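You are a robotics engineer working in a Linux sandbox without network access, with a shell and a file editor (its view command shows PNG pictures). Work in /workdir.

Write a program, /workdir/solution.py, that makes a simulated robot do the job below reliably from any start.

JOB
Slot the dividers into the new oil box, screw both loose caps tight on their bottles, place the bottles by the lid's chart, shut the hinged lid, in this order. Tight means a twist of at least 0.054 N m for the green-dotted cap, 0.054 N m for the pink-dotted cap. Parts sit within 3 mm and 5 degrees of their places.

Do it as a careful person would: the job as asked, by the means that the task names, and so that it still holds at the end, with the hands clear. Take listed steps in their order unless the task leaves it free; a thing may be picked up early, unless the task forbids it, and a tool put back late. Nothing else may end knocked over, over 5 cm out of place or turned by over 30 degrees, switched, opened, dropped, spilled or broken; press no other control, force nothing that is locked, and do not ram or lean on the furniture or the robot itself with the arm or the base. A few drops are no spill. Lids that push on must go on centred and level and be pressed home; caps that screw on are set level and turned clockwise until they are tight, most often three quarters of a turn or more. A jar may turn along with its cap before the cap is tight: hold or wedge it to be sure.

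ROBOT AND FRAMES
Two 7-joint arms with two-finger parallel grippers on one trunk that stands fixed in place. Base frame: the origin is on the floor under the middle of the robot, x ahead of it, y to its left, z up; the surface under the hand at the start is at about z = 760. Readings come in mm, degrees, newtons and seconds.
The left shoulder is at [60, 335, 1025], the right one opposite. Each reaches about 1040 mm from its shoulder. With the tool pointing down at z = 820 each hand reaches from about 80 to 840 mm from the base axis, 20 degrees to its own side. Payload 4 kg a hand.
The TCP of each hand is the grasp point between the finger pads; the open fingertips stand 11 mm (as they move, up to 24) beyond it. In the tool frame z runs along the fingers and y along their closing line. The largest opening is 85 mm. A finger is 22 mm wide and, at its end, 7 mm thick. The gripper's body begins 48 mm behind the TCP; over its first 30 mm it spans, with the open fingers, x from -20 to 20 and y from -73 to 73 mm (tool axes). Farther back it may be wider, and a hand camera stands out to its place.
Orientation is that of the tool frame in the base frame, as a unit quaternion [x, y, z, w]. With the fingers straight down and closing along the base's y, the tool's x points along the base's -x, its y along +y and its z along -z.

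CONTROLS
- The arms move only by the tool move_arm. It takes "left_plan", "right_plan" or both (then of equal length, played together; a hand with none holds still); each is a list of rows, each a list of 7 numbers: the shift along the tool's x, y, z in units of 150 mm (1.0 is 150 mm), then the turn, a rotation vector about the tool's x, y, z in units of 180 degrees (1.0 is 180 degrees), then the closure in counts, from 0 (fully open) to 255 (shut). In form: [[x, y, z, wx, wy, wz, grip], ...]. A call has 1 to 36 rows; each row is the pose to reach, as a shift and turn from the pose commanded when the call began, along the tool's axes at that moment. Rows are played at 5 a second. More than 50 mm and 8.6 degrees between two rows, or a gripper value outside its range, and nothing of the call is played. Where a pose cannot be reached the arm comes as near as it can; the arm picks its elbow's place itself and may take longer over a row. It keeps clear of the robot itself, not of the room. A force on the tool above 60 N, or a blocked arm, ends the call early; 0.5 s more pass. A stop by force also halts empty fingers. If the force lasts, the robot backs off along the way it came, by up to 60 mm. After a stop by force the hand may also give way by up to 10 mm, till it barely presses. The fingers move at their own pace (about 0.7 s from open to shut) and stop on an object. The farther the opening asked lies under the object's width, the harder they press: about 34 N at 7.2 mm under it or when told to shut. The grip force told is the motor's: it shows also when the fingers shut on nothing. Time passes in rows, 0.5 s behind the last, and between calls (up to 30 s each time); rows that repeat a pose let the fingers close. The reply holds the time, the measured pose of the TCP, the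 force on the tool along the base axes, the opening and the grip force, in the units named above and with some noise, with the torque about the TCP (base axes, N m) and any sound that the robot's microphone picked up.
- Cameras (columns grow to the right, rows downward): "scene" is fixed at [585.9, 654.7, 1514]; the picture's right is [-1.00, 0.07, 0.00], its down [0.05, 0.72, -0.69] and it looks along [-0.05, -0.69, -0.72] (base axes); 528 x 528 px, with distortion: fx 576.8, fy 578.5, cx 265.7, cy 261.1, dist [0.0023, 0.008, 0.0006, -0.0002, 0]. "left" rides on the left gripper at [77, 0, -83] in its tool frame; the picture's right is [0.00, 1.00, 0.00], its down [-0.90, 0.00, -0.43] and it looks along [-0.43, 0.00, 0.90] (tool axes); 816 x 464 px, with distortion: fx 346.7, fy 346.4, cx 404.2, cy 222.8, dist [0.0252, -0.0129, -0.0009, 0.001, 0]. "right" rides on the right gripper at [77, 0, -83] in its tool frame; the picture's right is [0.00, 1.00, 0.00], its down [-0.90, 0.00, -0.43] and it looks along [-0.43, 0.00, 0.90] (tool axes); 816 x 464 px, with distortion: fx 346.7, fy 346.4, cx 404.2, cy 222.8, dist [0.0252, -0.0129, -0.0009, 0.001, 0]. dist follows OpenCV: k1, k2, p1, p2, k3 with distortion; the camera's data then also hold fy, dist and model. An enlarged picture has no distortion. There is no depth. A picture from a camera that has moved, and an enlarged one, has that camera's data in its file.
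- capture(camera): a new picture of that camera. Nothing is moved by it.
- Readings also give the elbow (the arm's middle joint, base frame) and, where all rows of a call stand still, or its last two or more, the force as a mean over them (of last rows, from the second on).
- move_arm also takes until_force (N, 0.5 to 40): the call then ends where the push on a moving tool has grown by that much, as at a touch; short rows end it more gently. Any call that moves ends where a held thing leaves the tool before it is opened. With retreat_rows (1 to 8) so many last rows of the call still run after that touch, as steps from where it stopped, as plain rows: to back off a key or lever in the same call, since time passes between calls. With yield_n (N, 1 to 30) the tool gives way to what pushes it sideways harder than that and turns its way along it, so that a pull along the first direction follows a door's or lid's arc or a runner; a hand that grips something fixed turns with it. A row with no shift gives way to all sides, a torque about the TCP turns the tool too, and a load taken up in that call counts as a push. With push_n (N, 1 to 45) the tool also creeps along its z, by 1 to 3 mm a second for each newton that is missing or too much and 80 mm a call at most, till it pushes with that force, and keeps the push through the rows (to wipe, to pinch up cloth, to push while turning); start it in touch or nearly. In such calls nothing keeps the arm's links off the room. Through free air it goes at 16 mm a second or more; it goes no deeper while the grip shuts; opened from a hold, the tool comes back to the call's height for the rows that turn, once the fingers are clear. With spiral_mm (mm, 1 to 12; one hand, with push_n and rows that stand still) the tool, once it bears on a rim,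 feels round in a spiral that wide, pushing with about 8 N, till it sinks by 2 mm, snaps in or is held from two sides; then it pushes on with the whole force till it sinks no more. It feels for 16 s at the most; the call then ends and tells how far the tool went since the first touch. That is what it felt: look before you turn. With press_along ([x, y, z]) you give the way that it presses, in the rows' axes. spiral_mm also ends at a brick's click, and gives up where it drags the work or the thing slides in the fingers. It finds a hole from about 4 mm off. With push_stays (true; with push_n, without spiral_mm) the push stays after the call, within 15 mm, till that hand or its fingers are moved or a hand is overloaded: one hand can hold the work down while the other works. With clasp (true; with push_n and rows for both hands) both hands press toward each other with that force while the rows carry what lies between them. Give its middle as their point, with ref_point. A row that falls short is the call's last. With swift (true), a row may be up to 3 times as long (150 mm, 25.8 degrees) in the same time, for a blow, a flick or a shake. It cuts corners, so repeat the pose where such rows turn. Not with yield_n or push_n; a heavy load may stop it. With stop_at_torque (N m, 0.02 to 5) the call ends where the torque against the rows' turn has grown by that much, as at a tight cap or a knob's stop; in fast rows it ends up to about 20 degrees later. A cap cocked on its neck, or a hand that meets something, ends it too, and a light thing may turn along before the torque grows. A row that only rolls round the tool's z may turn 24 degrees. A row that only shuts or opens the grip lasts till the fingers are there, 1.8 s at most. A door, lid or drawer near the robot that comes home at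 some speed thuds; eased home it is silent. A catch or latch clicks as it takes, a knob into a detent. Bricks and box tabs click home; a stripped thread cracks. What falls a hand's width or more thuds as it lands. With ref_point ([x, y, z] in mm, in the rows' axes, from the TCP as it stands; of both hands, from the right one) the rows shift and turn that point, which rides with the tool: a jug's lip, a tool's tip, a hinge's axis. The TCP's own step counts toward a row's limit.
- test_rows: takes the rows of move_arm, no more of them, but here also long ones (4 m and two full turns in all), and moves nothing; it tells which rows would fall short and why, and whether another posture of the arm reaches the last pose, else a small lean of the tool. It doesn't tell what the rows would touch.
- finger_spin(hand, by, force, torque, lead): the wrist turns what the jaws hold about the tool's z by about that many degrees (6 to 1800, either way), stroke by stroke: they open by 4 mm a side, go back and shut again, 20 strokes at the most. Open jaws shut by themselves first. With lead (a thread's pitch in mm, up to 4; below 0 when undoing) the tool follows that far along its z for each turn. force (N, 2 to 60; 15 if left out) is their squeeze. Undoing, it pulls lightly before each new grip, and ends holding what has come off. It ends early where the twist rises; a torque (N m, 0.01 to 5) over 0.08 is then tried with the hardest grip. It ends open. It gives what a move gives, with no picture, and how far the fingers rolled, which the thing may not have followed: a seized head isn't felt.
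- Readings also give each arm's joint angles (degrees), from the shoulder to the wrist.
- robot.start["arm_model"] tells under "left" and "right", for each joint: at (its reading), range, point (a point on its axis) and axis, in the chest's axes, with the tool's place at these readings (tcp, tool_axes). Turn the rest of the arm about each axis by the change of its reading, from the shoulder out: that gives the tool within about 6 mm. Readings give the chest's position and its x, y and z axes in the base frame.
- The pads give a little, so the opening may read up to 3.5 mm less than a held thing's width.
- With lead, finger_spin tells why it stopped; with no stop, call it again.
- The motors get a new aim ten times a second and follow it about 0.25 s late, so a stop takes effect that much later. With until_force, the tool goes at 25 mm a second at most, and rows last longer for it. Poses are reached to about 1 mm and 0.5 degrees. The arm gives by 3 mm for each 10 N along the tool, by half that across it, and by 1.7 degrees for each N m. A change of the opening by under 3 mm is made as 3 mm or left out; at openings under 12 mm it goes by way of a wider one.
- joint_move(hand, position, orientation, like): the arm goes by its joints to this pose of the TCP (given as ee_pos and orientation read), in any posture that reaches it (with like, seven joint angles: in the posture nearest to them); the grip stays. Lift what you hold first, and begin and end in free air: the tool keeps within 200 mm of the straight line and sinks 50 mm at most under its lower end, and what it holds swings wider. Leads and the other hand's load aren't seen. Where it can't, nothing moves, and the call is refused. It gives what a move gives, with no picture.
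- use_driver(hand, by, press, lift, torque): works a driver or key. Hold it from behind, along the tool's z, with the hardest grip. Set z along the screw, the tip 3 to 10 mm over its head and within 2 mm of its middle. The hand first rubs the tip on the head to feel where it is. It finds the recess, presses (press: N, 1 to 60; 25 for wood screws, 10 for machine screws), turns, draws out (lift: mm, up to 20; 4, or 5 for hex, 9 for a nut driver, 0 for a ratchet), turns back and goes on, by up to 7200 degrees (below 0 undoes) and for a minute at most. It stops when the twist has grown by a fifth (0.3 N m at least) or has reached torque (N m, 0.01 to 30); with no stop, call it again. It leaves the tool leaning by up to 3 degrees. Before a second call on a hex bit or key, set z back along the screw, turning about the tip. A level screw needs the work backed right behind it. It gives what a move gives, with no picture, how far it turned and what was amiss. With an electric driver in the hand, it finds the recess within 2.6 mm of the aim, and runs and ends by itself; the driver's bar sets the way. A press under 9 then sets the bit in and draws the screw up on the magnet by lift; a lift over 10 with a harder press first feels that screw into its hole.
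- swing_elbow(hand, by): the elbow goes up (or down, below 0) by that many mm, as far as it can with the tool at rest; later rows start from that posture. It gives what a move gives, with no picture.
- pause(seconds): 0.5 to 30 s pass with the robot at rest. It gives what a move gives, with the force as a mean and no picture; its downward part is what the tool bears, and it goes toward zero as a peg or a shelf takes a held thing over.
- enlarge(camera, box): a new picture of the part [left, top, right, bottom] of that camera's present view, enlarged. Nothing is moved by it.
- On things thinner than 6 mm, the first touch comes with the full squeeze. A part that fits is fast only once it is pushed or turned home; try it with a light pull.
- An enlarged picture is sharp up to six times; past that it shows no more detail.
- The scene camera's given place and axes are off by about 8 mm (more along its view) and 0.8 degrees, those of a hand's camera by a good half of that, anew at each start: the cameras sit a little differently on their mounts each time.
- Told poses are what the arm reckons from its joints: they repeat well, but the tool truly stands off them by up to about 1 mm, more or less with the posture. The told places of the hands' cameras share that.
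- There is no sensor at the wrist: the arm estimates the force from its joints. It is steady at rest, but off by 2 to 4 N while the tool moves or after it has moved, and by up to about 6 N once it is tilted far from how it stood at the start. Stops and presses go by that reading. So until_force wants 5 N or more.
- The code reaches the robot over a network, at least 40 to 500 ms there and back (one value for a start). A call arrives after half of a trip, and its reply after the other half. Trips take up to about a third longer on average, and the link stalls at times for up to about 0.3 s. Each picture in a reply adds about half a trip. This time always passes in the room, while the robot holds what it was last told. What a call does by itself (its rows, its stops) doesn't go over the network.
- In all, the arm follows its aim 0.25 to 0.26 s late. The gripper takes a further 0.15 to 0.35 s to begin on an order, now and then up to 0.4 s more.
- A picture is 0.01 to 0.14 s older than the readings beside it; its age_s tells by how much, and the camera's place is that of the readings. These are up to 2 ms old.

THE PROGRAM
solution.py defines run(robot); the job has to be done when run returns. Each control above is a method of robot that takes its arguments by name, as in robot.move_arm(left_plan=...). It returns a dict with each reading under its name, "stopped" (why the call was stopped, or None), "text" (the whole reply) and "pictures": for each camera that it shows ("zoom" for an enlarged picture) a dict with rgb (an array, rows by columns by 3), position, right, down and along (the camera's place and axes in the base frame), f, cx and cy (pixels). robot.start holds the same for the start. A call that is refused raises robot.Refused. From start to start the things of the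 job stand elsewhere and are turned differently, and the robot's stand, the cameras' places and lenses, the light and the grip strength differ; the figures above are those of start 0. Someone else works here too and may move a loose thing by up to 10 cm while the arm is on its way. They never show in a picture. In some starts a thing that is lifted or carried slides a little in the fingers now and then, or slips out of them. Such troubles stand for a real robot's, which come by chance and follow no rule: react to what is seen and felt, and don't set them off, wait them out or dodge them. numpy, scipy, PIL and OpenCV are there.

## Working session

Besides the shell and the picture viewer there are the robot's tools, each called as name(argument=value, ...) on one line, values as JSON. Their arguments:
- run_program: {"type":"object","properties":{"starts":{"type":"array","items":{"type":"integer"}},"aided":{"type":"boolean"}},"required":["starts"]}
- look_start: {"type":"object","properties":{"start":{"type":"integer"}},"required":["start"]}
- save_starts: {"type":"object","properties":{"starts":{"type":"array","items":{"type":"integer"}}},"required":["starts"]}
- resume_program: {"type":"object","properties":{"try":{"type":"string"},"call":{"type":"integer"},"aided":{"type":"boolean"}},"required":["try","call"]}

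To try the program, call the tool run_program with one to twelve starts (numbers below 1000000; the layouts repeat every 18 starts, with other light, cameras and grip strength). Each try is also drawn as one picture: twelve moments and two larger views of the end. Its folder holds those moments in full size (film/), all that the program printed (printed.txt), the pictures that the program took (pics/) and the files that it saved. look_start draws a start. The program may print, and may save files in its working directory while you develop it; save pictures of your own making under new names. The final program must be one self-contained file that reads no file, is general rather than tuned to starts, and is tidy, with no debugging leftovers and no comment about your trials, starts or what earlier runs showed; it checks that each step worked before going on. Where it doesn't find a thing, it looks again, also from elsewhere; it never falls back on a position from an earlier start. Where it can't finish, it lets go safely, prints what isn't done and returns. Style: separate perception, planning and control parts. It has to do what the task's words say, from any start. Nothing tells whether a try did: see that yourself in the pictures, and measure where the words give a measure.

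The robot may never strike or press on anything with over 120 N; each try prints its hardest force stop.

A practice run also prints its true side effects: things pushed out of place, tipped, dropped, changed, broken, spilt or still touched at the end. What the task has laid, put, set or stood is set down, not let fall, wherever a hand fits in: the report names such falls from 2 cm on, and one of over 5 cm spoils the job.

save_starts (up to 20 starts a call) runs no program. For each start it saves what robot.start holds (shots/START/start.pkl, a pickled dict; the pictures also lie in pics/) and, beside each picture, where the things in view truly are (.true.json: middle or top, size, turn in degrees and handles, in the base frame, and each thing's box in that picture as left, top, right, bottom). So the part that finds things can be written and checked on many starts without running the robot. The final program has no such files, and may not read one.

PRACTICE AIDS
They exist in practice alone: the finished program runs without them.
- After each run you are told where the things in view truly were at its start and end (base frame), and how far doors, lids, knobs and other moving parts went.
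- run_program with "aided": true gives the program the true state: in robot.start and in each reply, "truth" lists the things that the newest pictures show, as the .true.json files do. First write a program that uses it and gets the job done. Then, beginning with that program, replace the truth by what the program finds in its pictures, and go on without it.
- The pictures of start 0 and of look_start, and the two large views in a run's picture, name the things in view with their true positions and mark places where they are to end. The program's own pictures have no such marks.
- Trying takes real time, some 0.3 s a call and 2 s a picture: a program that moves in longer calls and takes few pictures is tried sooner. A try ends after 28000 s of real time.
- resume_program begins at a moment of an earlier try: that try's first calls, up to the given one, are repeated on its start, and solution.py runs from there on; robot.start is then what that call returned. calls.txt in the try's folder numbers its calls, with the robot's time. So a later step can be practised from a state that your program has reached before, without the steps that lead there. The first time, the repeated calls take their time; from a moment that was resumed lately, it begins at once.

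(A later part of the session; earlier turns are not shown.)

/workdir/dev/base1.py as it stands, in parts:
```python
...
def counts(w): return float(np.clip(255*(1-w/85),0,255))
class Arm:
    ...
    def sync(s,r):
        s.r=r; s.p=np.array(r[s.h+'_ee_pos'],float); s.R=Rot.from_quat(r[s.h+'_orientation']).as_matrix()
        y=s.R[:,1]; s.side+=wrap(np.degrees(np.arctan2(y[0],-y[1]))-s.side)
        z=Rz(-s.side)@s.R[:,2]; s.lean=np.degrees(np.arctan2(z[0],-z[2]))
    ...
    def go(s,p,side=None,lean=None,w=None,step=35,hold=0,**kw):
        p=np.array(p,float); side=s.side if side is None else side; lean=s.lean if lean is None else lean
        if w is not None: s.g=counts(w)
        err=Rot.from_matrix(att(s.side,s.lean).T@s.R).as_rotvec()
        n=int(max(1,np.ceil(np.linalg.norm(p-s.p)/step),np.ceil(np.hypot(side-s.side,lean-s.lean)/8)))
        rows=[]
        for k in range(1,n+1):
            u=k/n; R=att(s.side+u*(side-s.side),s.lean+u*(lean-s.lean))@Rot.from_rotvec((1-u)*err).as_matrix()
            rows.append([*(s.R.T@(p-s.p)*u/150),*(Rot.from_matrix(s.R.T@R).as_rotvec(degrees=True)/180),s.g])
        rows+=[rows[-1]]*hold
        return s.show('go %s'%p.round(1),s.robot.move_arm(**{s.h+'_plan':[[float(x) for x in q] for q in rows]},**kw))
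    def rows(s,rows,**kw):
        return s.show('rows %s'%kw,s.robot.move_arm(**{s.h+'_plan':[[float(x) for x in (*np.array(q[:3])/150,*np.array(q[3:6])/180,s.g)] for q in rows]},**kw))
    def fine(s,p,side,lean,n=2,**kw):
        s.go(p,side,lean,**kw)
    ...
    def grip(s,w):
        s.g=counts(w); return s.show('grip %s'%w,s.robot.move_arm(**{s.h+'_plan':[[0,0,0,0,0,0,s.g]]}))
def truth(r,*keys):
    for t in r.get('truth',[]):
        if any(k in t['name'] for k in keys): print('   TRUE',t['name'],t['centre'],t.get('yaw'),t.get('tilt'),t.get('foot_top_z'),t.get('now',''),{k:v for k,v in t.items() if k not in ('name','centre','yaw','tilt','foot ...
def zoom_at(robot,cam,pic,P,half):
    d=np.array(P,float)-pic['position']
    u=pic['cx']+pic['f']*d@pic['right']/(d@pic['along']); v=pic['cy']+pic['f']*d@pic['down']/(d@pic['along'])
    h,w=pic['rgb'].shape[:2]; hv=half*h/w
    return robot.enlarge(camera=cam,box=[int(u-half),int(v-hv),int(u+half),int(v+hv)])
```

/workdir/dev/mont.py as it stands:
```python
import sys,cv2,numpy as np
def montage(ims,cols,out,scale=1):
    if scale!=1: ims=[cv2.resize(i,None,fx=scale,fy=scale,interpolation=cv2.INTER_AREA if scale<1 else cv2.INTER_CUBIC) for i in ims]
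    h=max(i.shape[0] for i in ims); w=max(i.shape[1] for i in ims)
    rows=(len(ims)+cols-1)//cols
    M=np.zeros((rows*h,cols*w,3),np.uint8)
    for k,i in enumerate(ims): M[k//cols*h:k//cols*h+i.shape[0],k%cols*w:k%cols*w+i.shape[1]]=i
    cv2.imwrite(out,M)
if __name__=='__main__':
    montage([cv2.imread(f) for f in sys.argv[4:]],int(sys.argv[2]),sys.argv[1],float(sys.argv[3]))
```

```bash
cd /workdir; cut -c1-260 runs/004*/printed.txt | awk '/TRUE/{ if (seen[$0]++) next } {print}' | head -105
```

```text
l go [ 330.  400. 1100.] -> [329.1, 399.8, 1100.8] -140.1 0.1 F [-0.6, -1.2, -1.5] T [0.12, -0.02, 0.14] w 85.1 0.0 J [-16, -5, -1, 101, 0, 84, 155] t 2.2  
r go [ 660. -215.  880.] -> [660.0, -214.9, 879.0] 90.0 -0.1 F [1.2, -0.3, -0.8] T [-0.15, 0.24, 0.04] w 23.9 0.0 J [4, 50, -15, 62, 13, 70, 72] t 5.5  
r go [ 660. -215.  813.] -> [659.5, -215.4, 814.1] 90.2 -0.1 F [1.6, -0.7, 2.6] T [0.12, 0.3, -0.03] w 23.9 0.1 J [4, 54, -15, 65, 14, 62, 71] t 6.6  
r go [ 660. -215.  813.] -> [660.5, -214.2, 813.0] 90.2 -0.1 F [1.9, -0.6, 2.0] T [-0.02, 0.36, -0.02] w 23.9 0.0 J [4, 55, -15, 65, 14, 62, 71] t 7.5  
r go [ 660. -215.  813.] -> [660.0, -216.4, 813.2] 89.5 0.3 F [2.0, -1.3, 1.4] T [0.06, 0.31, 0.03] w 23.9 0.0 J [4, 54, -15, 66, 13, 61, 71] t 8.5  
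r grip 0 -> [659.9, -215.0, 812.9] 89.8 0.2 F [1.9, -0.9, 0.8] T [0.21, 0.29, 0.02] w 2.8 29.1 J [4, 54, -15, 66, 14, 61, 71] t 10.2  
   TRUE long divider [660.0, -215.0, 785.0] -90.0 0 [769.0, 801.0]  
   TRUE short divider [560.0, -215.0, 785.0] -90.0 180 [769.0, 801.0]  
   TRUE long divider [610.0, -215.0, 785.0] -90.0 0 [769.0, 801.0]  
   TRUE short divider [510.0, -215.0, 785.0] -90.0 180 [769.0, 801.0]  
r go [ 660. -215.  880.] -> [659.3, -214.7, 879.7] 89.8 -0.2 F [0.7, 0.4, -0.6] T [-0.08, 0.13, -0.07] w 2.8 29.2 J [4, 50, -15, 62, 13, 70, 71] t 11.8  
   TRUE long divider [659.0, -215.0, 852.0] -90.0 0 [836.0, 868.0]  
r go [590.   -1.7 880. ] -> [590.1, -2.4, 880.7] 180.0 -0.1 F [2.9, 0.5, 1.0] T [-0.12, 0.33, 0.03] w 2.8 28.9 J [18, 55, -35, 57, 29, 75, 132] t 14.9  
   TRUE long divider [590.0, -3.0, 853.0] 0.0 0 [837.0, 869.0]  
r go [590.   -1.7 860. ] -> [590.5, -2.0, 859.9] 179.9 0.0 F [2.4, 0.5, 0.7] T [-0.04, 0.3, 0.29] w 2.8 29.1 J [18, 56, -34, 59, 29, 72, 132] t 16.3  
r go [590.   -1.7 860. ] -> [589.4, -1.7, 860.0] 179.9 -0.1 F [2.7, -0.3, 1.0] T [-0.04, 0.44, 0.17] w 2.8 29.3 J [18, 56, -34, 59, 29, 72, 132] t 17.2  
r go [590.   -1.7 860. ] -> [589.9, -1.4, 860.0] 180.3 0.0 F [1.5, 1.2, 1.3] T [-0.22, 0.17, -0.02] w 2.8 28.8 J [18, 56, -34, 58, 30, 73, 132] t 18.2  
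r go [590.   -1.7 817. ] -> [590.2, -1.5, 818.1] 179.8 0.1 F [1.0, -1.5, 2.0] T [0.03, 0.09, 0.06] w 2.8 29.5 J [18, 59, -33, 61, 30, 68, 131] t 21.1  
r go [590.2  -1.5 818.1] -> [590.2, -1.4, 818.1] 179.8 0.1 F [1.2, -1.4, 2.0] T [0.04, 0.1, 0.06] w 2.8 28.8 J [18, 59, -33, 61, 30, 68, 131] t 22.4  
r grip 12 -> [590.1, -1.4, 818.0] 179.8 0.1 F [1.2, -1.4, 0.6] T [0.02, 0.09, 0.06] w 12.0 0.0 J [18, 59, -33, 61, 30, 68, 131] t 23.8  
r go [590.   -1.7 880. ] -> [589.3, -1.3, 879.5] 180.5 0.0 F [2.0, -0.8, 0.7] T [0.05, 0.26, 0.02] w 12.0 0.0 J [18, 55, -34, 57, 29, 75, 133] t 25.3  
   TRUE long divider [590.0, -1.0, 790.0] 0.0 0 [774.0, 806.0]  
r go [ 610. -215.  880.] -> [609.8, -216.3, 880.0] 89.6 0.2 F [1.7, 0.9, 2.2] T [-0.18, 0.32, -0.1] w 23.9 0.1 J [3, 44, -16, 75, 12, 63, 70] t 28.8  
r go [ 610. -215.  813.] -> [610.0, -214.0, 812.7] 89.9 0.1 F [2.0, 0.5, 1.4] T [-0.08, 0.42, 0.12] w 23.9 0.0 J [4, 49, -14, 79, 13, 54, 68] t 29.9  
r go [ 610. -215.  813.] -> [609.7, -215.2, 812.3] 90.3 0.1 F [2.4, 0.3, 1.3] T [-0.13, 0.34, 0.19] w 23.9 0.1 J [4, 49, -15, 79, 13, 54, 69] t 30.9  
r go [ 610. -215.  813.] -> [610.9, -215.1, 813.4] 89.8 -0.4 F [2.1, 1.4, 1.8] T [-0.33, 0.43, 0.07] w 23.9 0.1 J [4, 49, -14, 78, 14, 55, 68] t 31.8  
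r grip 0 -> [610.7, -215.1, 813.2] 89.8 -0.4 F [2.0, 1.3, 1.9] T [-0.32, 0.42, 0.08] w 2.8 29.0 J [4, 49, -14, 78, 14, 55, 68] t 33.1  
   TRUE long divider [610.0, -215.0, 785.0] -90.0 1 [769.0, 801.0]  
r go [ 610. -215.  880.] -> [609.4, -214.8, 880.4] 89.8 0.1 F [1.5, -0.1, 0.8] T [-0.16, 0.24, 0.0] w 2.8 28.5 J [3, 43, -16, 76, 12, 62, 69] t 34.6  
   TRUE long divider [609.0, -215.0, 852.0] -90.0 0 [836.0, 869.0]  
r go [590.  -38.3 880. ] -> [589.0, -38.9, 879.7] 180.2 0.2 F [1.2, -0.6, 1.6] T [0.06, 0.14, -0.06] w 2.8 28.9 J [13, 53, -36, 63, 30, 73, 134] t 37.9  
r go [590.  -38.3 860. ] -> [590.3, -37.7, 861.2] 180.1 -0.1 F [2.1, 1.9, 0.7] T [-0.1, 0.6, 0.06] w 2.8 28.5 J [13, 54, -36, 64, 30, 70, 133] t 38.9  
r go [590.  -38.3 860. ] -> [590.1, -39.3, 859.6] 180.1 -0.1 F [1.7, 1.5, 0.3] T [-0.1, 0.46, 0.11] w 2.8 28.8 J [13, 54, -36, 64, 30, 70, 133] t 39.8  
r go [590.  -38.3 860. ] -> [590.2, -37.7, 859.6] 179.7 0.3 F [1.9, 1.3, -0.3] T [-0.11, 0.43, -0.01] w 2.8 29.0 J [13, 54, -36, 64, 30, 70, 133] t 40.8  
r go [590.  -38.3 817. ] -> [590.1, -38.3, 818.0] 180.2 -0.3 F [1.5, -0.2, 3.3] T [-0.02, 0.13, 0.1] w 2.8 28.3 J [13, 57, -34, 67, 32, 65, 132] t 43.9  
r go [590.1 -38.3 818. ] -> [590.1, -38.3, 817.9] 180.2 -0.3 F [2.3, -0.1, 3.8] T [-0.01, 0.11, 0.11] w 2.8 29.2 J [13, 57, -34, 67, 32, 65, 132] t 45.2  
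r grip 12 -> [590.3, -38.4, 817.1] 180.2 -0.3 F [0.6, 0.2, 0.9] T [-0.02, 0.17, 0.13] w 12.0 0.0 J [13, 57, -34, 67, 32, 65, 132] t 46.6  
r go [590.  -38.3 880. ] -> [589.9, -39.0, 879.8] 179.8 0.0 F [2.5, -1.4, 1.7] T [0.17, 0.49, -0.1] w 12.0 0.0 J [13, 53, -36, 63, 29, 72, 134] t 48.1  
   TRUE long divider [590.0, -38.0, 790.0] 0.0 0 [774.0, 806.0]  
r go [ 560. -215.  880.] -> [560.0, -215.2, 881.0] 89.9 0.2 F [2.3, 0.0, -0.3] T [-0.06, 0.47, 0.05] w 23.9 0.0 J [3, 38, -17, 86, 12, 58, 68] t 51.6  
r go [ 560. -215.  813.] -> [561.0, -214.4, 813.1] 89.8 -0.4 F [2.0, 0.3, 1.0] T [-0.12, 0.38, -0.06] w 23.9 0.0 J [4, 44, -15, 90, 14, 49, 66] t 52.7  
r go [ 560. -215.  813.] -> [559.1, -215.7, 812.4] 90.4 0.1 F [2.8, -0.4, 0.1] T [-0.2, 0.49, 0.04] w 23.9 0.0 J [4, 43, -15, 91, 14, 47, 66] t 53.7  
r go [ 560. -215.  813.] -> [560.2, -214.5, 813.8] 89.9 0.1 F [2.1, -1.0, 0.9] T [-0.03, 0.46, 0.09] w 23.9 0.2 J [4, 44, -15, 90, 14, 48, 66] t 54.6  
r grip 0 -> [560.5, -214.7, 813.4] 89.9 0.1 F [1.9, -1.2, 1.3] T [0.07, 0.31, 0.03] w 2.8 28.7 J [4, 44, -15, 90, 14, 48, 66] t 56.1  
r go [ 560. -215.  880.] -> [560.0, -214.9, 879.9] 89.9 0.2 F [2.4, -1.2, -0.6] T [0.2, 0.45, -0.12] w 2.8 28.5 J [3, 38, -15, 86, 11, 57, 68] t 57.6  
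   TRUE short divider [560.0, -215.0, 851.0] -90.0 180 [835.0, 868.0]  
r go [609.7 -20.  880. ] -> [609.0, -20.4, 879.0] 89.8 -0.3 F [0.5, 0.3, -0.2] T [-0.2, -0.03, 0.0] w 2.8 29.1 J [24, 53, -14, 55, 12, 73, 54] t 59.6  
   TRUE short divider [608.0, -20.0, 851.0] -90.0 180 [834.0, 867.0]  
r go [609.7 -20.  860. ] -> [610.4, -19.5, 859.9] 90.2 0.2 F [1.7, 0.6, 0.6] T [-0.16, 0.4, 0.06] w 2.8 28.7 J [24, 54, -14, 57, 12, 70, 54] t 61.0  
r go [609.7 -20.  860. ] -> [609.8, -19.4, 860.4] 90.2 0.2 F [1.6, 0.7, 0.6] T [0.0, 0.31, -0.06] w 2.8 28.6 J [24, 54, -14, 57, 12, 70, 54] t 62.0  
r go [609.7 -20.  860. ] -> [609.8, -20.5, 860.2] 90.2 -0.3 F [1.3, 0.3, 0.1] T [-0.06, 0.27, 0.05] w 2.8 28.9 J [24, 54, -14, 57, 12, 71, 54] t 62.9  
r go [609.7 -20.  817. ] -> [609.6, -20.3, 818.5] 89.8 0.3 F [0.7, -0.2, 4.9] T [-0.14, 0.34, 0.12] w 2.8 29.2 J [23, 57, -14, 59, 12, 66, 54] t 65.8  
r go [609.6 -20.3 818.5] -> [609.5, -20.3, 818.5] 89.8 0.2 F [0.5, -0.5, 5.3] T [-0.15, 0.37, 0.05] w 2.8 29.0 J [23, 56, -14, 60, 12, 65, 54] t 67.1  
r grip 12 -> [609.2, -20.3, 816.9] 89.8 0.2 F [0.8, -0.3, 0.6] T [0.06, 0.22, 0.08] w 12.0 0.1 J [23, 56, -14, 60, 12, 65, 54] t 68.8  
r go [609.7 -20.  880. ] -> [609.0, -19.7, 880.4] 89.8 -0.2 F [0.9, -1.1, -0.2] T [0.05, 0.18, -0.12] w 12.0 0.0 J [24, 53, -14, 55, 12, 73, 54] t 70.3  
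   TRUE long divider [589.0, -2.0, 790.0] 0.0 0 [774.0, 806.0]  
   TRUE short divider [609.0, -21.0, 790.0] -90.0 180 [774.0, 806.0]  
   TRUE long divider [589.0, -39.0, 790.0] 0.0 0 [774.0, 806.0]  
r go [ 510. -215.  880.] -> [510.4, -215.7, 880.5] 89.8 -0.1 F [3.3, -1.1, -0.2] T [0.27, 0.53, 0.02] w 23.9 0.1 J [3, 33, -16, 96, 11, 53, 66] t 72.9  
r go [ 510. -215.  813.] -> [510.2, -214.0, 812.5] 90.3 -0.1 F [0.7, -1.0, 1.2] T [0.08, 0.14, -0.06] w 23.9 0.1 J [5, 39, -15, 100, 14, 43, 64] t 74.1  
r go [ 510. -215.  813.] -> [509.7, -215.1, 813.0] 90.0 0.2 F [0.7, -1.3, 1.4] T [0.04, 0.16, 0.13] w 23.9 0.1 J [4, 39, -15, 101, 14, 42, 64] t 75.0  
r go [ 510. -215.  813.] -> [510.0, -215.2, 813.1] 90.0 0.2 F [0.8, -1.0, 1.5] T [0.01, 0.2, 0.12] w 23.9 0.0 J [4, 39, -15, 100, 14, 42, 64] t 75.9  
r grip 0 -> [510.0, -215.1, 813.1] 90.0 -0.2 F [1.0, -1.2, 1.3] T [0.15, 0.19, -0.06] w 2.8 29.0 J [5, 39, -15, 100, 14, 43, 64] t 77.5  
r go [ 510. -215.  880.] -> [510.2, -215.4, 879.6] 90.0 0.2 F [2.1, 0.2, -1.5] T [-0.02, 0.27, -0.11] w 2.8 29.3 J [3, 33, -17, 97, 11, 52, 66] t 79.0  
   TRUE short divider [510.0, -215.0, 851.0] -90.0 179 [835.0, 868.0]  
r go [570.3 -20.  880. ] -> [571.3, -20.9, 880.3] 90.0 0.2 F [2.4, -1.0, 0.6] T [0.11, 0.41, 0.0] w 2.8 28.7 J [24, 48, -16, 66, 12, 68, 51] t 81.7  
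r go [570.3 -20.  860. ] -> [570.2, -18.8, 859.2] 90.0 -0.3 F [1.0, -0.8, 0.7] T [0.1, 0.12, 0.03] w 2.8 29.4 J [24, 50, -15, 67, 13, 66, 50] t 83.4  
r go [570.3 -20.  860. ] -> [570.1, -20.0, 860.8] 90.0 -0.3 F [1.4, -0.3, 0.3] T [-0.01, 0.09, -0.09] w 2.8 28.7 J [24, 49, -15, 67, 13, 66, 50] t 84.3  
r go [570.3 -20.  860. ] -> [570.2, -20.0, 859.6] 90.0 0.2 F [1.5, 0.5, -0.8] T [-0.01, 0.1, 0.02] w 2.8 29.0 J [24, 49, -16, 67, 13, 65, 51] t 85.2  
r go [570.3 -20.  817. ] -> [570.0, -20.2, 818.5] 89.8 0.1 F [0.4, -0.6, 3.6] T [-0.05, 0.16, 0.17] w 2.8 28.6 J [24, 52, -15, 69, 13, 60, 50] t 88.2  
r go [570.  -20.2 818.5] -> [569.7, -20.0, 818.3] 89.8 -0.3 F [0.8, -0.1, 3.1] T [-0.08, 0.0, 0.22] w 2.8 29.4 J [24, 52, -15, 70, 14, 60, 50] t 89.5  
r grip 12 -> [569.9, -20.3, 816.8] 89.9 0.2 F [1.1, -0.3, -0.2] T [0.14, 0.27, 0.18] w 12.0 0.1 J [24, 52, -15, 70, 14, 59, 50] t 90.8  
r go [570.3 -20.  880. ] -> [569.9, -19.6, 880.5] 89.8 -0.2 F [0.7, -0.7, 0.4] T [0.15, 0.16, 0.09] w 12.0 0.1 J [24, 48, -16, 66, 13, 68, 50] t 92.3  
   TRUE short divider [570.0, -20.0, 790.0] -90.0 180 [774.0, 806.0]  
r go [ 400. -250. 1000.] -> [401.3, -250.8, 1000.6] 150.3 0.3 F [2.0, 0.4, 1.5] T [0.15, 0.56, -0.14] w 12.0 0.0 J [-21, 12, -40, 105, 8, 66, 128] t 95.2  
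l go [495. 183. 900.] -> [495.6, 184.6, 897.8] -90.0 -0.6 F [-0.6, -2.0, -1.5] T [0.25, 0.04, 0.14] w 36.1 0.1 J [14, 30, -8, 96, 5, 55, 67] t 98.0  
l go [495. 183. 796.] -> [495.7, 182.5, 796.9] -90.2 0.1 F [0.1, 0.5, -0.5] T [-0.16, 0.15, 0.07] w 36.1 0.1 J [14, 39, -7, 102, 7, 39, 66] t 99.3  
l go [495. 183. 796.] -> [494.8, 183.5, 795.3] -89.6 0.2 F [0.7, -0.2, -1.7] T [0.02, 0.12, 0.12] w 36.1 0.1 J [14, 39, -7, 103, 7, 38, 65] t 100.2  
l go [495. 183. 796.] -> [494.9, 182.3, 796.9] -90.2 0.2 F [0.1, -0.9, -2.1] T [0.08, 0.05, 0.09] w 36.1 0.0 J [14, 39, -7, 103, 7, 38, 65] t 101.2  
l grip 0 -> [494.9, 182.3, 796.9] -90.2 0.2 F [0.0, -0.6, -2.0] T [0.07, 0.02, 0.11] w 20.5 33.4 J [14, 39, -7, 103, 7, 38, 66] t 102.5  
l go [495. 183. 880.] -> [495.4, 183.0, 879.8] -90.2 -0.3 F [-0.8, -0.9, -1.4] T [0.08, -0.03, 0.03] w 20.5 34.1 J [13, 31, -8, 98, 6, 52, 66] t 104.2  
   TRUE rose oil bottle [540.0, 159.0, 797.0] -80.0 0 [769.0, 825.0]  
   TRUE pink-dotted cap [496.0, 184.0, 861.0] -113.0 1 [852.0, 870.0]  
l go [540. 159. 849.] -> [541.8, 158.1, 852.1] -89.6 0.3 F [-1.0, -0.8, 3.4] T [-0.03, -0.05, 0.13] w 20.5 34.0 J [14, 39, -8, 89, 6, 52, 65] t 105.7  
l go [540. 159. 849.] -> [540.5, 158.1, 852.1] -90.2 -0.1 F [-1.7, -1.1, 6.9] T [0.16, -0.08, -0.05] w 20.5 34.1 J [15, 39, -8, 89, 7, 52, 65] t 106.7  
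l go [540. 159. 849.] -> [540.7, 159.4, 851.4] -90.2 0.1 F [-1.5, -1.3, 12.2] T [0.22, -0.02, 0.06] w 20.5 34.4 J [14, 39, -8, 89, 6, 52, 66] t 107.6  
   TRUE rose oil bottle [542.0, 158.0, 798.0] -80.0 4 [768.0, 827.0]  
   TRUE pink-dotted cap [541.0, 160.0, 833.0] -114.0 3 [824.0, 842.0]  
l go [540. 159. 828.] -> [538.7, 160.5, 841.6] -90.2 -0.1 F [-1.1, -1.5, -0.7] T [0.11, -0.13, 0.05] w 20.0 34.1 J [14, 40, -8, 90, 7, 52, 66] t 109.4 stopped in row 4 (left hand): the force on the tool changed by as much as was asked; the commanded pose now l
l go [538.7 160.5 841.6] -> [537.3, 161.0, 841.4] -90.1 -0.1 F [-1.2, -0.7, -1.9] T [0.0, -0.05, 0.1] w 20.0 33.6 J [14, 40, -8, 90, 7, 51, 65] t 110.7  
   TRUE rose oil bottle [538.0, 161.0, 797.0] -83.0 2 [769.0, 826.0]  
   TRUE pink-dotted cap [538.0, 162.0, 824.0] -118.0 3 [815.0, 833.0]  
l spin -> [537.3, 161.5, 840.9] -89.9 -0.3 F [0.2, -1.5, -2.5] T [0.17, -0.03, 0.0] w 30.8 0.0 J [11, 40, -14, 90, 12, 51, 61] t 129.9  ['fingers rolled: 180.0', 'strokes: 3']
   TRUE rose oil bottle [537.0, 162.0, 797.0] 121.0 0 [769.0, 825.0]  
   TRUE pink-dotted cap [537.0, 162.0, 824.0] 62.0 0 [815.0, 832.0]  
l spin -> [537.9, 161.8, 840.7] -89.8 -0.1 F [-0.6, -1.9, -2.6] T [0.28, -0.11, 0.14] w 30.8 0.1 J [10, 40, -16, 91, 13, 51, 60] t 149.3  ['fingers rolled: 180.0', 'strokes: 3']
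   TRUE rose oil bottle [539.0, 161.0, 797.0] -23.0 0 [769.0, 825.0]  
   TRUE pink-dotted cap [539.0, 161.0, 823.0] -119.0 0 [815.0, 832.0]  
l spin -> [537.4, 162.2, 840.7] -89.9 0.1 F [-0.4, -1.3, -1.5] T [0.13, -0.1, -0.01] w 30.8 0.0 J [8, 40, -18, 91, 15, 51, 59] t 168.4  ['fingers rolled: 180.0', 'strokes: 3']
   TRUE rose oil bottle [538.0, 162.0, 797.0] -171.0 0 [769.0, 825.0]  
   TRUE pink-dotted cap [538.0, 162.0, 823.0] 61.0 0 [814.0, 832.0]  
l spin -> [537.5, 161.4, 840.2] -90.0 0.1 F [-0.8, 0.4, -1.7] T [-0.07, -0.09, 0.04] w 30.8 0.2 J [8, 40, -19, 91, 16, 50, 58] t 187.6  ['fingers rolled: 180.0', 'strokes: 3']
   TRUE rose oil bottle [538.0, 161.0, 797.0] 15.0 0 [769.0, 825.0]  
   TRUE pink-dotted cap [538.0, 161.0, 823.0] -119.0 0 [814.0, 832.0]  
```

```bash
cd /workdir; ls runs/004_start0/pics | grep png | tr '\n' ' '; tail -22 runs/004_start0/calls.txt | tr '\n' ';'; cd runs/004_start0/pics; f=($(ls *.png | tail -n +4)); python3 /workdir/dev/mont.py /workdir/tmp/a.png 2 1 ${f[0]} ${f[3]} ${f[5]} ${f[6]} ${f[7]} ${f[8]}
```

```text
000_left.png 000_right.png 000_scene.png 011_right.png 021_right.png 040_right.png 050_right.png 060_right.png 078_right.png 088_left.png 093_left.png 096_zoom.png 099_zoom.png 102_zoom.png 105_zoom.png 108_zoom.png 65 98.0 s move_arm;66 99.3 s move_arm;67 100.2 s move_arm;68 101.2 s move_arm;69 102.5 s move_arm;70 104.2 s move_arm;71 104.5 s capture;72 105.7 s move_arm;73 106.7 s move_arm;74 107.6 s move_arm;75 107.8 s capture;76 109.4 s move_arm;77 110.7 s move_arm;78 111.0 s enlarge;79 129.9 s finger_spin;80 130.1 s enlarge;81 149.3 s finger_spin;82 149.5 s enlarge;83 168.4 s finger_spin;84 168.7 s enlarge;85 187.6 s finger_spin;86 187.8 s enlarge;
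```

View /workdir/tmp/a.png

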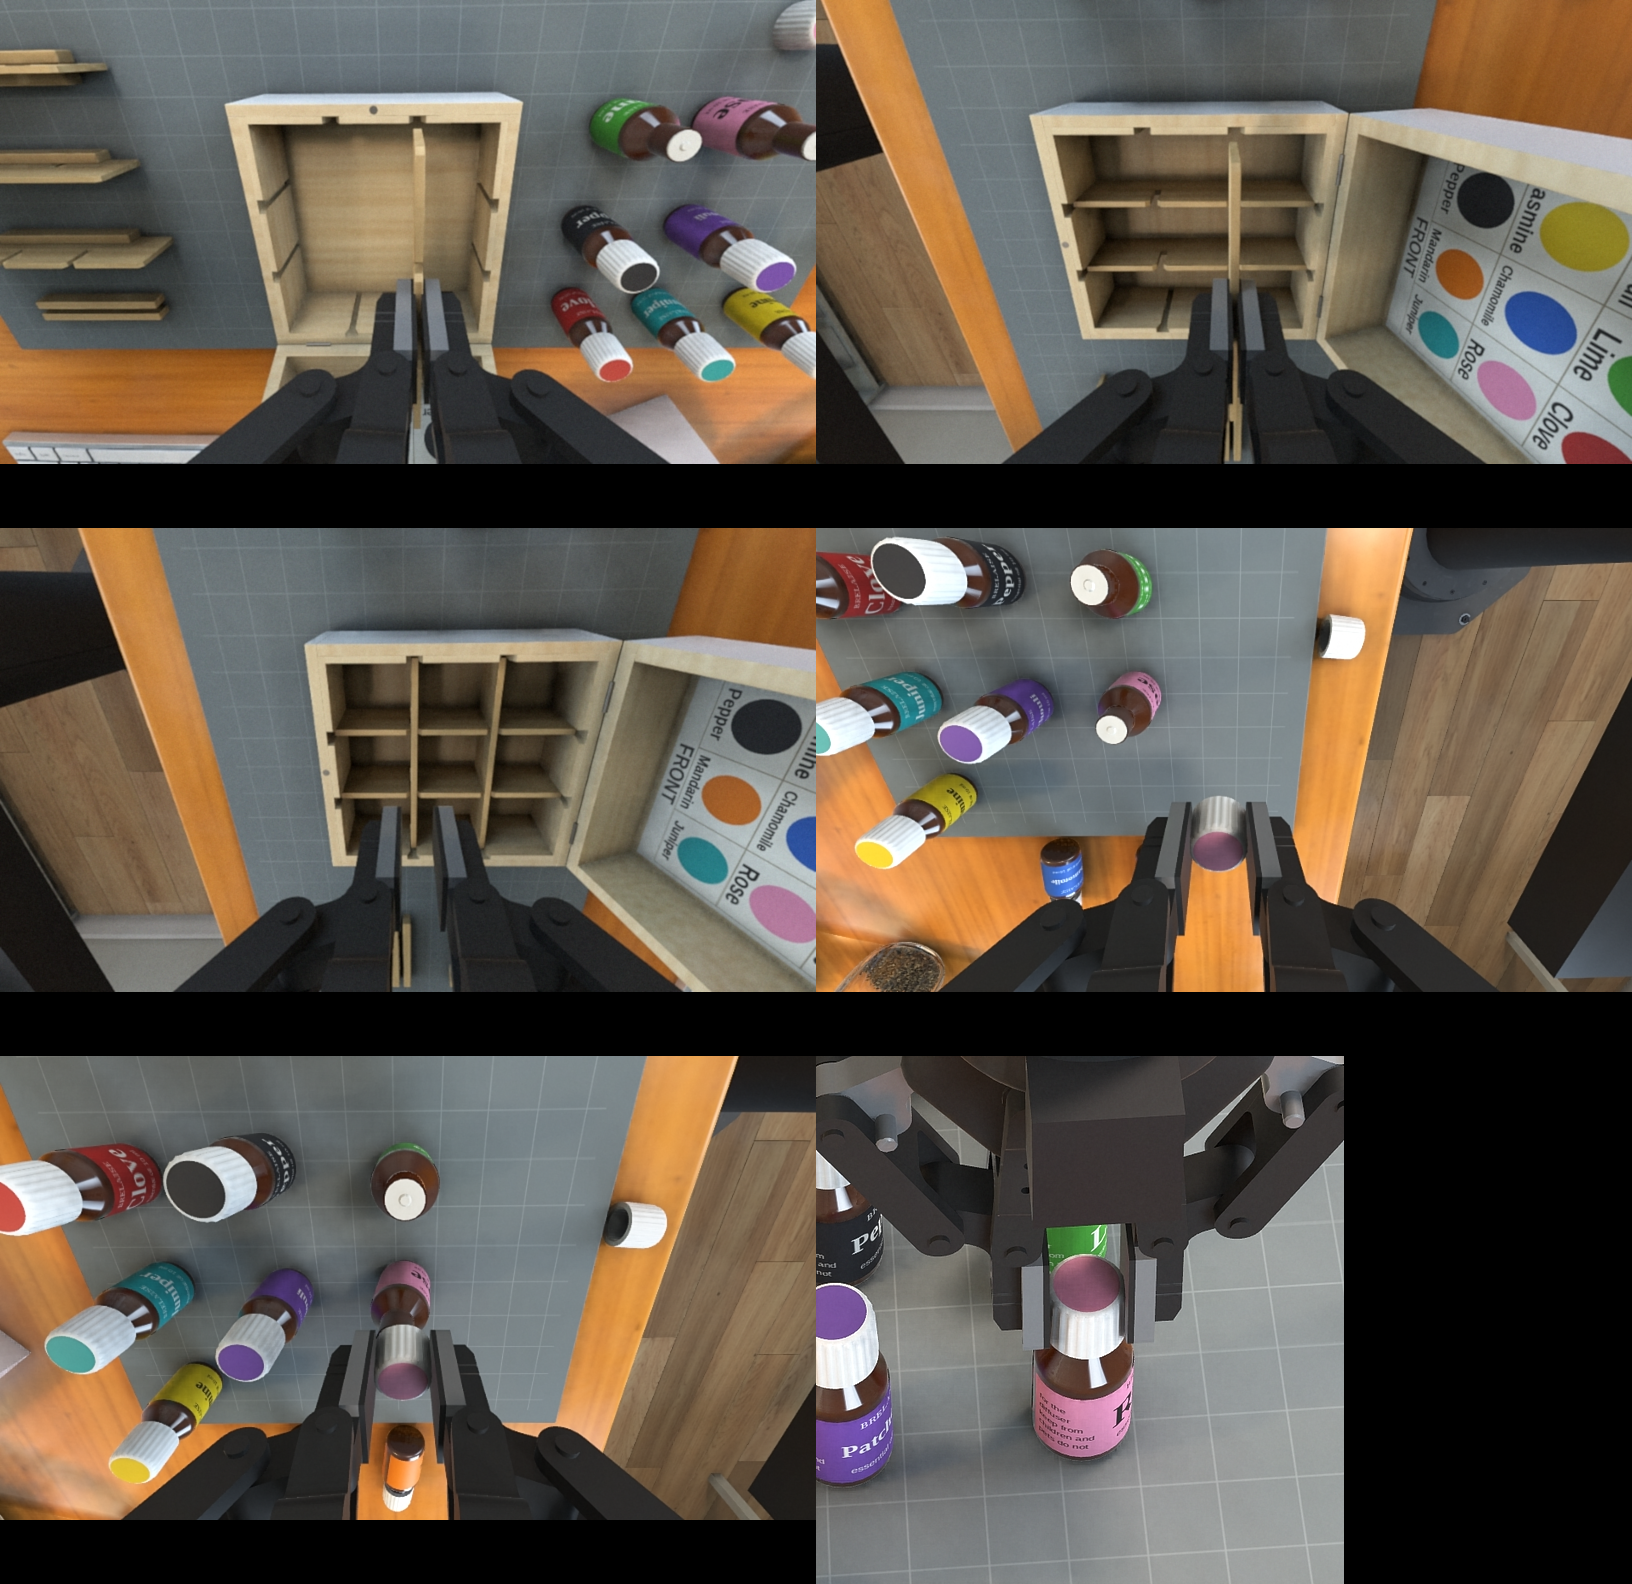

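```bash
cd /workdir; cat dev/base1.py > solution.py; cat >> solution.py <<'EOF'
def run(robot):
    L,R=Arm(robot,'left',side=-90,g=255),Arm(robot,'right',side=150)
    sc=robot.capture(camera='scene')['pictures']['scene']
    L.grip(30)
    L.go([537.8,161.5,841],150,0)
    truth(L.grip(0),'pink','rose')
    truth(L.rows([[0]*6]*4,push_n=15),'pink','rose')
    for k in range(10):
        truth(L.rows([[0,0,0,0,0,10*j] for j in (1,2,3,3,3,3)],push_n=15),'pink','rose')
    L.grip(30)
    L.go([L.p[0],L.p[1],839],150,0)
    truth(L.grip(0),'pink','rose')
    for k in range(8):
        truth(L.rows([[0,0,0,0,0,10*j] for j in (1,2,3,3,3,3)],push_n=15 if k<4 else 25),'pink','rose')
    truth(zoom_at(robot,'scene',sc,[540,159,815],45),'pink','rose')
EOF
```

```text
(no output)
```

resume_program(try="004_start0", call=77, aided=true)

```text
start 0: the program crashed; ended at 146 s after 17 calls; force stops 0; side effects: none; picture: runs/005_start0/film.png
truly, at the start (base frame, mm): long divider middle [660.0, -215.0, 785.0], turned -90.0 degrees; short divider middle [560.0, -215.0, 785.0], turned -90.0 degrees; long divider middle [610.0, -215.0, 785.0], turned -90.0 degrees; short divider middle [510.0, -215.0, 785.0], turned -90.0 degrees; patchouli oil bottle middle [600.0, 163.0, 799.0], turned -115.0 degrees; lime oil bottle middle [540.0, 105.0, 797.0], turned -78.0 degrees; clove oil bottle middle [660.0, 105.0, 799.0], turned -91.0 degrees; jasmine oil bottle middle [660.0, 221.0, 799.0], turned -104.0 degrees; chamomile oil bottle middle [608.0, 297.0, 773.0], turned -6.0 degrees; rose oil bottle middle [540.0, 159.0, 797.0], turned -80.0 degrees; pepper oil bottle middle [600.0, 101.0, 799.0], turned -93.0 degrees; mandarin oil bottle middle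 [544.0, 299.0, 772.0], turned 173.0 degrees; juniper oil bottle middle [660.0, 159.0, 799.0], turned -69.0 degrees; green-dotted cap middle [432.0, 130.0, 770.0], turned -97.0 degrees; pink-dotted cap middle [495.0, 183.0, 778.0], turned -113.0 degrees; hinged lid middle [703.0, -20.0, 868.0], turned to 108.0 degrees (shut 0.0, open 108.0)
truly, at the end (base frame, mm): long divider middle [590.0, -2.0, 790.0], turned 0.0 degrees; short divider middle [609.0, -21.0, 790.0], turned -90.0 degrees; long divider middle [589.0, -39.0, 790.0], turned 0.0 degrees; short divider middle [570.0, -20.0, 790.0], turned -90.0 degrees; patchouli oil bottle middle [600.0, 163.0, 799.0], turned -115.0 degrees; lime oil bottle middle [540.0, 105.0, 797.0], turned -78.0 degrees; clove oil bottle middle [660.0, 105.0, 799.0], turned -91.0 degrees; jasmine oil bottle middle [660.0, 221.0, 799.0], turned -104.0 degrees; chamomile oil bottle middle [608.0, 297.0, 773.0], turned -6.0 degrees; rose oil bottle middle [542.0, 160.0, 797.0], turned -89.0 degrees; pepper oil bottle middle [600.0, 101.0, 799.0], turned -93.0 degrees; mandarin oil bottle middle [544.0, 299.0, 772.0], turned 173.0 degrees; juniper oil bottle middle [660.0, 159.0, 799.0], turned -69.0 degrees; green-dotted cap middle [432.0, 130.0, 770.0], turned -97.0 degrees; pink-dotted cap middle [542.0, 160.0, 822.0], turned -58.0 degrees; hinged lid middle [702.0, -21.0, 868.0], turned to 108.0 degrees (shut 0.0, open 108.0)
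truly, parts that move: hinged lid turns from 0 (shut) to 108 (open) degrees: 108 at the start, 108 to 108 on the way, 108 at the end
0, 831.0]  
l rows {'push_n': 15} -> [541.0, 159.5, 838.6] -389.5 1.0 F [-0.5, -1.8, 15.8] T [0.02, 0.18, 0.08] w 20.5 33.4 J [22, 39, 5, 91, -4, 49, 14] t 135.1  
   TRUE rose oil bottle [540.0, 160.0, 797.0] -87.0 0 [769.0, 825.0]  
   TRUE pink-dotted cap [540.0, 160.0, 822.0] 62.0 0 [814.0, 831.0]  
l rows {'push_n': 15} -> [540.6, 158.8, 838.2] -419.6 0.6 F [-0.7, -0.9, 15.7] T [-0.2, -0.05, 0.21] w 20.5 34.2 J [17, 39, -3, 91, 3, 49, 38] t 137.2  
   TRUE rose oil bottle [541.0, 160.0, 797.0] -87.0 0 [769.0, 825.0]  
   TRUE pink-dotted cap [540.0, 160.0, 822.0] 33.0 0 [813.0, 831.0]  
l rows {'push_n': 15} -> [540.1, 158.9, 837.9] -449.8 0.5 F [-1.2, -2.1, 14.2] T [0.13, -0.11, 0.13] w 20.5 33.7 J [12, 40, -12, 91, 10, 49, 62] t 139.3  
   TRUE rose oil bottle [541.0, 160.0, 797.0] -88.0 0 [769.0, 825.0]  
   TRUE pink-dotted cap [541.0, 160.0, 822.0] 2.0 0 [813.0, 831.0]  
l rows {'push_n': 15} -> [540.1, 159.3, 837.5] -480.0 -0.1 F [-1.4, -1.1, 15.6] T [0.2, 0.21, 0.1] w 20.5 33.2 J [7, 41, -20, 90, 17, 51, 86] t 141.4  
   TRUE rose oil bottle [541.0, 160.0, 797.0] -88.0 0 [769.0, 825.0]  
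   TRUE pink-dotted cap [541.0, 160.0, 822.0] -28.0 0 [813.0, 830.0]  
l rows {'push_n': 15} -> [540.1, 159.6, 837.3] -509.8 -0.6 F [-2.5, -1.4, 14.6] T [0.39, 0.09, 0.15] w 20.5 33.2 J [2, 43, -28, 90, 24, 52, 110] t 143.5  
   TRUE rose oil bottle [542.0, 160.0, 797.0] -89.0 0 [769.0, 825.0]  
   TRUE pink-dotted cap [542.0, 160.0, 821.0] -58.0 0 [813.0, 830.0]  
l grip 30 -> [540.2, 159.5, 837.4] -509.9 -0.6 F [-0.3, -2.2, -2.6] T [0.35, 0.14, 0.12] w 30.4 0.0 J [2, 43, -28, 90, 24, 52, 110] t 145.3  
Traceback (most recent call last):
  File "solution.py", line 59, in run
    L.go([L.p[0],L.p[1],839],150,0)
    ~~~~^^^^^^^^^^^^^^^^^^^^^^^^^^^
  File "solution.py", line 31, in go
    return s.show('go %s'%p.round(1),s.robot.move_arm(**{s.h+'_plan':[[float(x) for x in q] for q in rows]},**kw))
                                     ~~~~~~~~~~~~~~~~^^^^^^^^^^^^^^^^^^^^^^^^^^^^^^^^^^^^^^^^^^^^^^^^^^^^^^^^^^^^
Refused: the rows must be a list of 1 to 36 entries
```

```bash
cd /workdir; ls runs; cut -c1-330 runs/005*/printed.txt | sed 's/J \[[^]]*\]//; s/rows {.push_n.: /push/; s/oil bottle//; s/-dotted cap//'
```

```text
002_start0
003_start0
004_start0
005_start0
l grip 30 -> [537.6, 160.9, 841.5] -90.2 -0.1 F [-0.9, -0.7, -2.0] T [-0.01, -0.08, 0.09] w 29.9 0.1  t 112.6  
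l go [537.8 161.5 841. ] -> [537.6, 161.6, 840.7] -209.7 -0.0 F [0.9, -1.4, -1.5] T [0.17, 0.15, 0.14] w 29.9 0.0  t 119.6  
l grip 0 -> [537.7, 161.7, 840.7] -209.8 0.1 F [0.8, -1.5, -1.3] T [0.17, 0.14, 0.14] w 20.5 33.5  t 120.9  
   TRUE rose  [539.0, 160.0, 797.0] -83.0 2 [769.0, 826.0]  
   TRUE pink [539.0, 161.0, 824.0] -118.0 2 [815.0, 833.0]  
l push15} -> [539.0, 160.3, 840.1] -209.8 -0.4 F [-1.9, -1.4, 14.6] T [0.11, 0.22, 0.11] w 20.5 33.8  t 122.4  
   TRUE rose  [540.0, 159.0, 797.0] -83.0 2 [769.0, 825.0]  
   TRUE pink [541.0, 159.0, 824.0] -118.0 2 [815.0, 833.0]  
l push15} -> [539.3, 160.3, 839.7] -239.6 -0.3 F [-2.9, -0.6, 15.1] T [-0.16, 0.03, 0.1] w 20.5 33.8  t 124.5  
   TRUE rose  [540.0, 159.0, 797.0] -84.0 1 [769.0, 825.0]  
   TRUE pink [541.0, 159.0, 823.0] -148.0 1 [815.0, 832.0]  
l push15} -> [539.7, 160.5, 839.3] -269.8 -0.2 F [-1.4, -0.1, 15.2] T [0.05, 0.16, 0.2] w 20.5 34.0  t 126.7  
   TRUE rose  [540.0, 159.0, 797.0] -84.0 1 [769.0, 825.0]  
   TRUE pink [540.0, 159.0, 823.0] -178.0 1 [814.0, 832.0]  
l push15} -> [540.2, 160.6, 839.1] -299.9 0.1 F [-0.5, -1.2, 14.3] T [0.07, -0.03, 0.05] w 20.5 33.9  t 128.8  
   TRUE rose  [540.0, 159.0, 797.0] -85.0 0 [769.0, 825.0]  
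   TRUE pink [540.0, 159.0, 823.0] 152.0 1 [814.0, 832.0]  
l push15} -> [540.7, 160.4, 838.9] -329.9 0.4 F [-0.4, -0.3, 15.3] T [0.15, 0.24, -0.02] w 20.5 34.0  t 130.9  
   TRUE rose  [540.0, 159.0, 797.0] -86.0 0 [769.0, 825.0]  
   TRUE pink [540.0, 159.0, 823.0] 122.0 1 [814.0, 831.0]  
l push15} -> [541.1, 159.8, 838.8] -359.8 0.7 F [-0.8, 0.1, 15.2] T [-0.07, -0.02, 0.01] w 20.5 33.6  t 133.0  
   TRUE rose  [540.0, 159.0, 797.0] -86.0 0 [769.0, 825.0]  
   TRUE pink [540.0, 159.0, 823.0] 92.0 0 [814.0, 831.0]  
l push15} -> [541.0, 159.5, 838.6] -389.5 1.0 F [-0.5, -1.8, 15.8] T [0.02, 0.18, 0.08] w 20.5 33.4  t 135.1  
   TRUE rose  [540.0, 160.0, 797.0] -87.0 0 [769.0, 825.0]  
   TRUE pink [540.0, 160.0, 822.0] 62.0 0 [814.0, 831.0]  
l push15} -> [540.6, 158.8, 838.2] -419.6 0.6 F [-0.7, -0.9, 15.7] T [-0.2, -0.05, 0.21] w 20.5 34.2  t 137.2  
   TRUE rose  [541.0, 160.0, 797.0] -87.0 0 [769.0, 825.0]  
   TRUE pink [540.0, 160.0, 822.0] 33.0 0 [813.0, 831.0]  
l push15} -> [540.1, 158.9, 837.9] -449.8 0.5 F [-1.2, -2.1, 14.2] T [0.13, -0.11, 0.13] w 20.5 33.7  t 139.3  
   TRUE rose  [541.0, 160.0, 797.0] -88.0 0 [769.0, 825.0]  
   TRUE pink [541.0, 160.0, 822.0] 2.0 0 [813.0, 831.0]  
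l push15} -> [540.1, 159.3, 837.5] -480.0 -0.1 F [-1.4, -1.1, 15.6] T [0.2, 0.21, 0.1] w 20.5 33.2  t 141.4  
   TRUE rose  [541.0, 160.0, 797.0] -88.0 0 [769.0, 825.0]  
   TRUE pink [541.0, 160.0, 822.0] -28.0 0 [813.0, 830.0]  
l push15} -> [540.1, 159.6, 837.3] -509.8 -0.6 F [-2.5, -1.4, 14.6] T [0.39, 0.09, 0.15] w 20.5 33.2  t 143.5  
   TRUE rose  [542.0, 160.0, 797.0] -89.0 0 [769.0, 825.0]  
   TRUE pink [542.0, 160.0, 821.0] -58.0 0 [813.0, 830.0]  
l grip 30 -> [540.2, 159.5, 837.4] -509.9 -0.6 F [-0.3, -2.2, -2.6] T [0.35, 0.14, 0.12] w 30.4 0.0  t 145.3  
Traceback (most recent call last):
  File "solution.py", line 59, in run
    L.go([L.p[0],L.p[1],839],150,0)
    ~~~~^^^^^^^^^^^^^^^^^^^^^^^^^^^
  File "solution.py", line 31, in go
    return s.show('go %s'%p.round(1),s.robot.move_arm(**{s.h+'_plan':[[float(x) for x in q] for q in rows]},**kw))
                                     ~~~~~~~~~~~~~~~~^^^^^^^^^^^^^^^^^^^^^^^^^^^^^^^^^^^^^^^^^^^^^^^^^^^^^^^^^^^^
Refused: the rows must be a list of 1 to 36 entries
```

```bash
cd /workdir; python3 - <<'EOF'
s=open('dev/base1.py').read()
s=s.replace("        rows+=[rows[-1]]*hold\n","        rows+=[rows[-1]]*hold; s.side=side\n")
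s=s.replace("    def rows(s,rows,**kw):\n","    def rows(s,rows,**kw):\n        s.side-=rows[-1][5]/2\n")
open('dev/base1.py','w').write(s)
EOF
cat dev/base1.py > solution.py; cat >> solution.py <<'EOF'
def run(robot):
    L,R=Arm(robot,'left',side=-150,g=counts(30)),Arm(robot,'right',side=150)
    sc=robot.capture(camera='scene')['pictures']['scene']
    L.go([541,160,838],150,0)
    truth(L.grip(0),'pink','rose')
    for k in range(16):
        truth(L.rows([[0,0,0,0,0,5*j] for j in (1,2,3,4,4,4)],push_n=15 if k<10 else 25 if k<13 else 35),'pink','rose')
    truth(zoom_at(robot,'scene',sc,[540,159,815],45),'pink','rose')
EOF
cat runs/005_start0/calls.txt | tail -3
```

```text
91 141.4 s move_arm
92 143.5 s move_arm
93 145.3 s move_arm
```

resume_program(try="005_start0", call=93, aided=true)

```text
start 0: the program crashed; ended at 146 s after 2 calls; force stops 0; side effects: none; picture: runs/006_start0/film.png
truly, at the start (base frame, mm): long divider middle [660.0, -215.0, 785.0], turned -90.0 degrees; short divider middle [560.0, -215.0, 785.0], turned -90.0 degrees; long divider middle [610.0, -215.0, 785.0], turned -90.0 degrees; short divider middle [510.0, -215.0, 785.0], turned -90.0 degrees; patchouli oil bottle middle [600.0, 163.0, 799.0], turned -115.0 degrees; lime oil bottle middle [540.0, 105.0, 797.0], turned -78.0 degrees; clove oil bottle middle [660.0, 105.0, 799.0], turned -91.0 degrees; jasmine oil bottle middle [660.0, 221.0, 799.0], turned -104.0 degrees; chamomile oil bottle middle [608.0, 297.0, 773.0], turned -6.0 degrees; rose oil bottle middle [540.0, 159.0, 797.0], turned -80.0 degrees; pepper oil bottle middle [600.0, 101.0, 799.0], turned -93.0 degrees; mandarin oil bottle middle [544.0, 299.0, 772.0], turned 173.0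 degrees; juniper oil bottle middle [660.0, 159.0, 799.0], turned -69.0 degrees; green-dotted cap middle [432.0, 130.0, 770.0], turned -97.0 degrees; pink-dotted cap middle [495.0, 183.0, 778.0], turned -113.0 degrees; hinged lid middle [703.0, -20.0, 868.0], turned to 108.0 degrees (shut 0.0, open 108.0)
truly, at the end (base frame, mm): long divider middle [590.0, -2.0, 790.0], turned 0.0 degrees; short divider middle [609.0, -21.0, 790.0], turned -90.0 degrees; long divider middle [589.0, -39.0, 790.0], turned 0.0 degrees; short divider middle [570.0, -20.0, 790.0], turned -90.0 degrees; patchouli oil bottle middle [600.0, 163.0, 799.0], turned -115.0 degrees; lime oil bottle middle [540.0, 105.0, 797.0], turned -78.0 degrees; clove oil bottle middle [660.0, 105.0, 799.0], turned -91.0 degrees; jasmine oil bottle middle [660.0, 221.0, 799.0], turned -104.0 degrees; chamomile oil bottle middle [608.0, 297.0, 773.0], turned -6.0 degrees; rose oil bottle middle [542.0, 160.0, 797.0], turned -89.0 degrees; pepper oil bottle middle [600.0, 101.0, 799.0], turned -93.0 degrees; mandarin oil bottle middle [544.0, 299.0, 772.0], turned 173.0 degrees; juniper oil bottle middle [660.0, 159.0, 799.0], turned -69.0 degrees; green-dotted cap middle [432.0, 130.0, 770.0], turned -97.0 degrees; pink-dotted cap middle [542.0, 160.0, 822.0], turned -58.0 degrees; hinged lid middle [702.0, -21.0, 868.0], turned to 108.0 degrees (shut 0.0, open 108.0)
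truly, parts that move: hinged lid turns from 0 (shut) to 108 (open) degrees: 108 at the start, 108 to 108 on the way, 108 at the end
Traceback (most recent call last):
  File "solution.py", line 53, in run
    L.go([541,160,838],150,0)
    ~~~~^^^^^^^^^^^^^^^^^^^^^
  File "solution.py", line 31, in go
    return s.show('go %s'%p.round(1),s.robot.move_arm(**{s.h+'_plan':[[float(x) for x in q] for q in rows]},**kw))
                                     ~~~~~~~~~~~~~~~~^^^^^^^^^^^^^^^^^^^^^^^^^^^^^^^^^^^^^^^^^^^^^^^^^^^^^^^^^^^^
Refused: the rows must be a list of 1 to 36 entries
```

```bash
cd /workdir; sed -i 's|np.ceil(np.hypot(side-s.side,lean-s.lean)/8)|np.ceil(np.hypot(side-s.side,lean-s.lean)/(20 if abs(lean)<2 and abs(s.lean)<2 and np.linalg.norm(p-s.p)<4 else 8))|' dev/base1.py
cat dev/base1.py > solution.py; cat >> solution.py <<'EOF'
def run(robot):
    L,R=Arm(robot,'left',side=-150,g=counts(30)),Arm(robot,'right',side=150)
    sc=robot.capture(camera='scene')['pictures']['scene']
    for k in range(4): L.rows([[0,0,0,0,0,-15*j] for j in range(1,6)])
    truth(L.grip(0),'pink','rose')
    for k in range(16):
        truth(L.rows([[0,0,0,0,0,5*j] for j in (1,2,3,4,4,4)],push_n=15 if k<10 else 25 if k<13 else 35),'pink','rose')
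    truth(zoom_at(robot,'scene',sc,[540,159,815],45),'pink','rose')
    c=R.p.copy()
    for d in [0,0,0.2,0.2,0.2,-0.2,0.4,-0.4,0.7,-0.7,1,-1,2,-2,4,-4,10,-10,30,-30]:
        p=R.p.copy(); r=robot.move_arm(right_plan=[[0,0,d/150,0,0,0,0]]*2); R.sync(r); c=c+R.R[:,2]*d
        print('E',d,(R.p-c).round(1),round(R.side,1),round(R.lean,1))
    for d in [3,3,3,-3,-3,-3,10,-10]:
        r=robot.move_arm(right_plan=[[0,0,d/150,0,0,0,0]]*2,until_force=10); R.sync(r); c=c+R.R[:,2]*d
        print('U',d,(R.p-c).round(1),round(R.side,1),round(R.lean,1))
    r=robot.test_rows(right_plan=[[-4,0,0,0,0,0,0]]); print(r)
EOF
```

```text
(no output)
```

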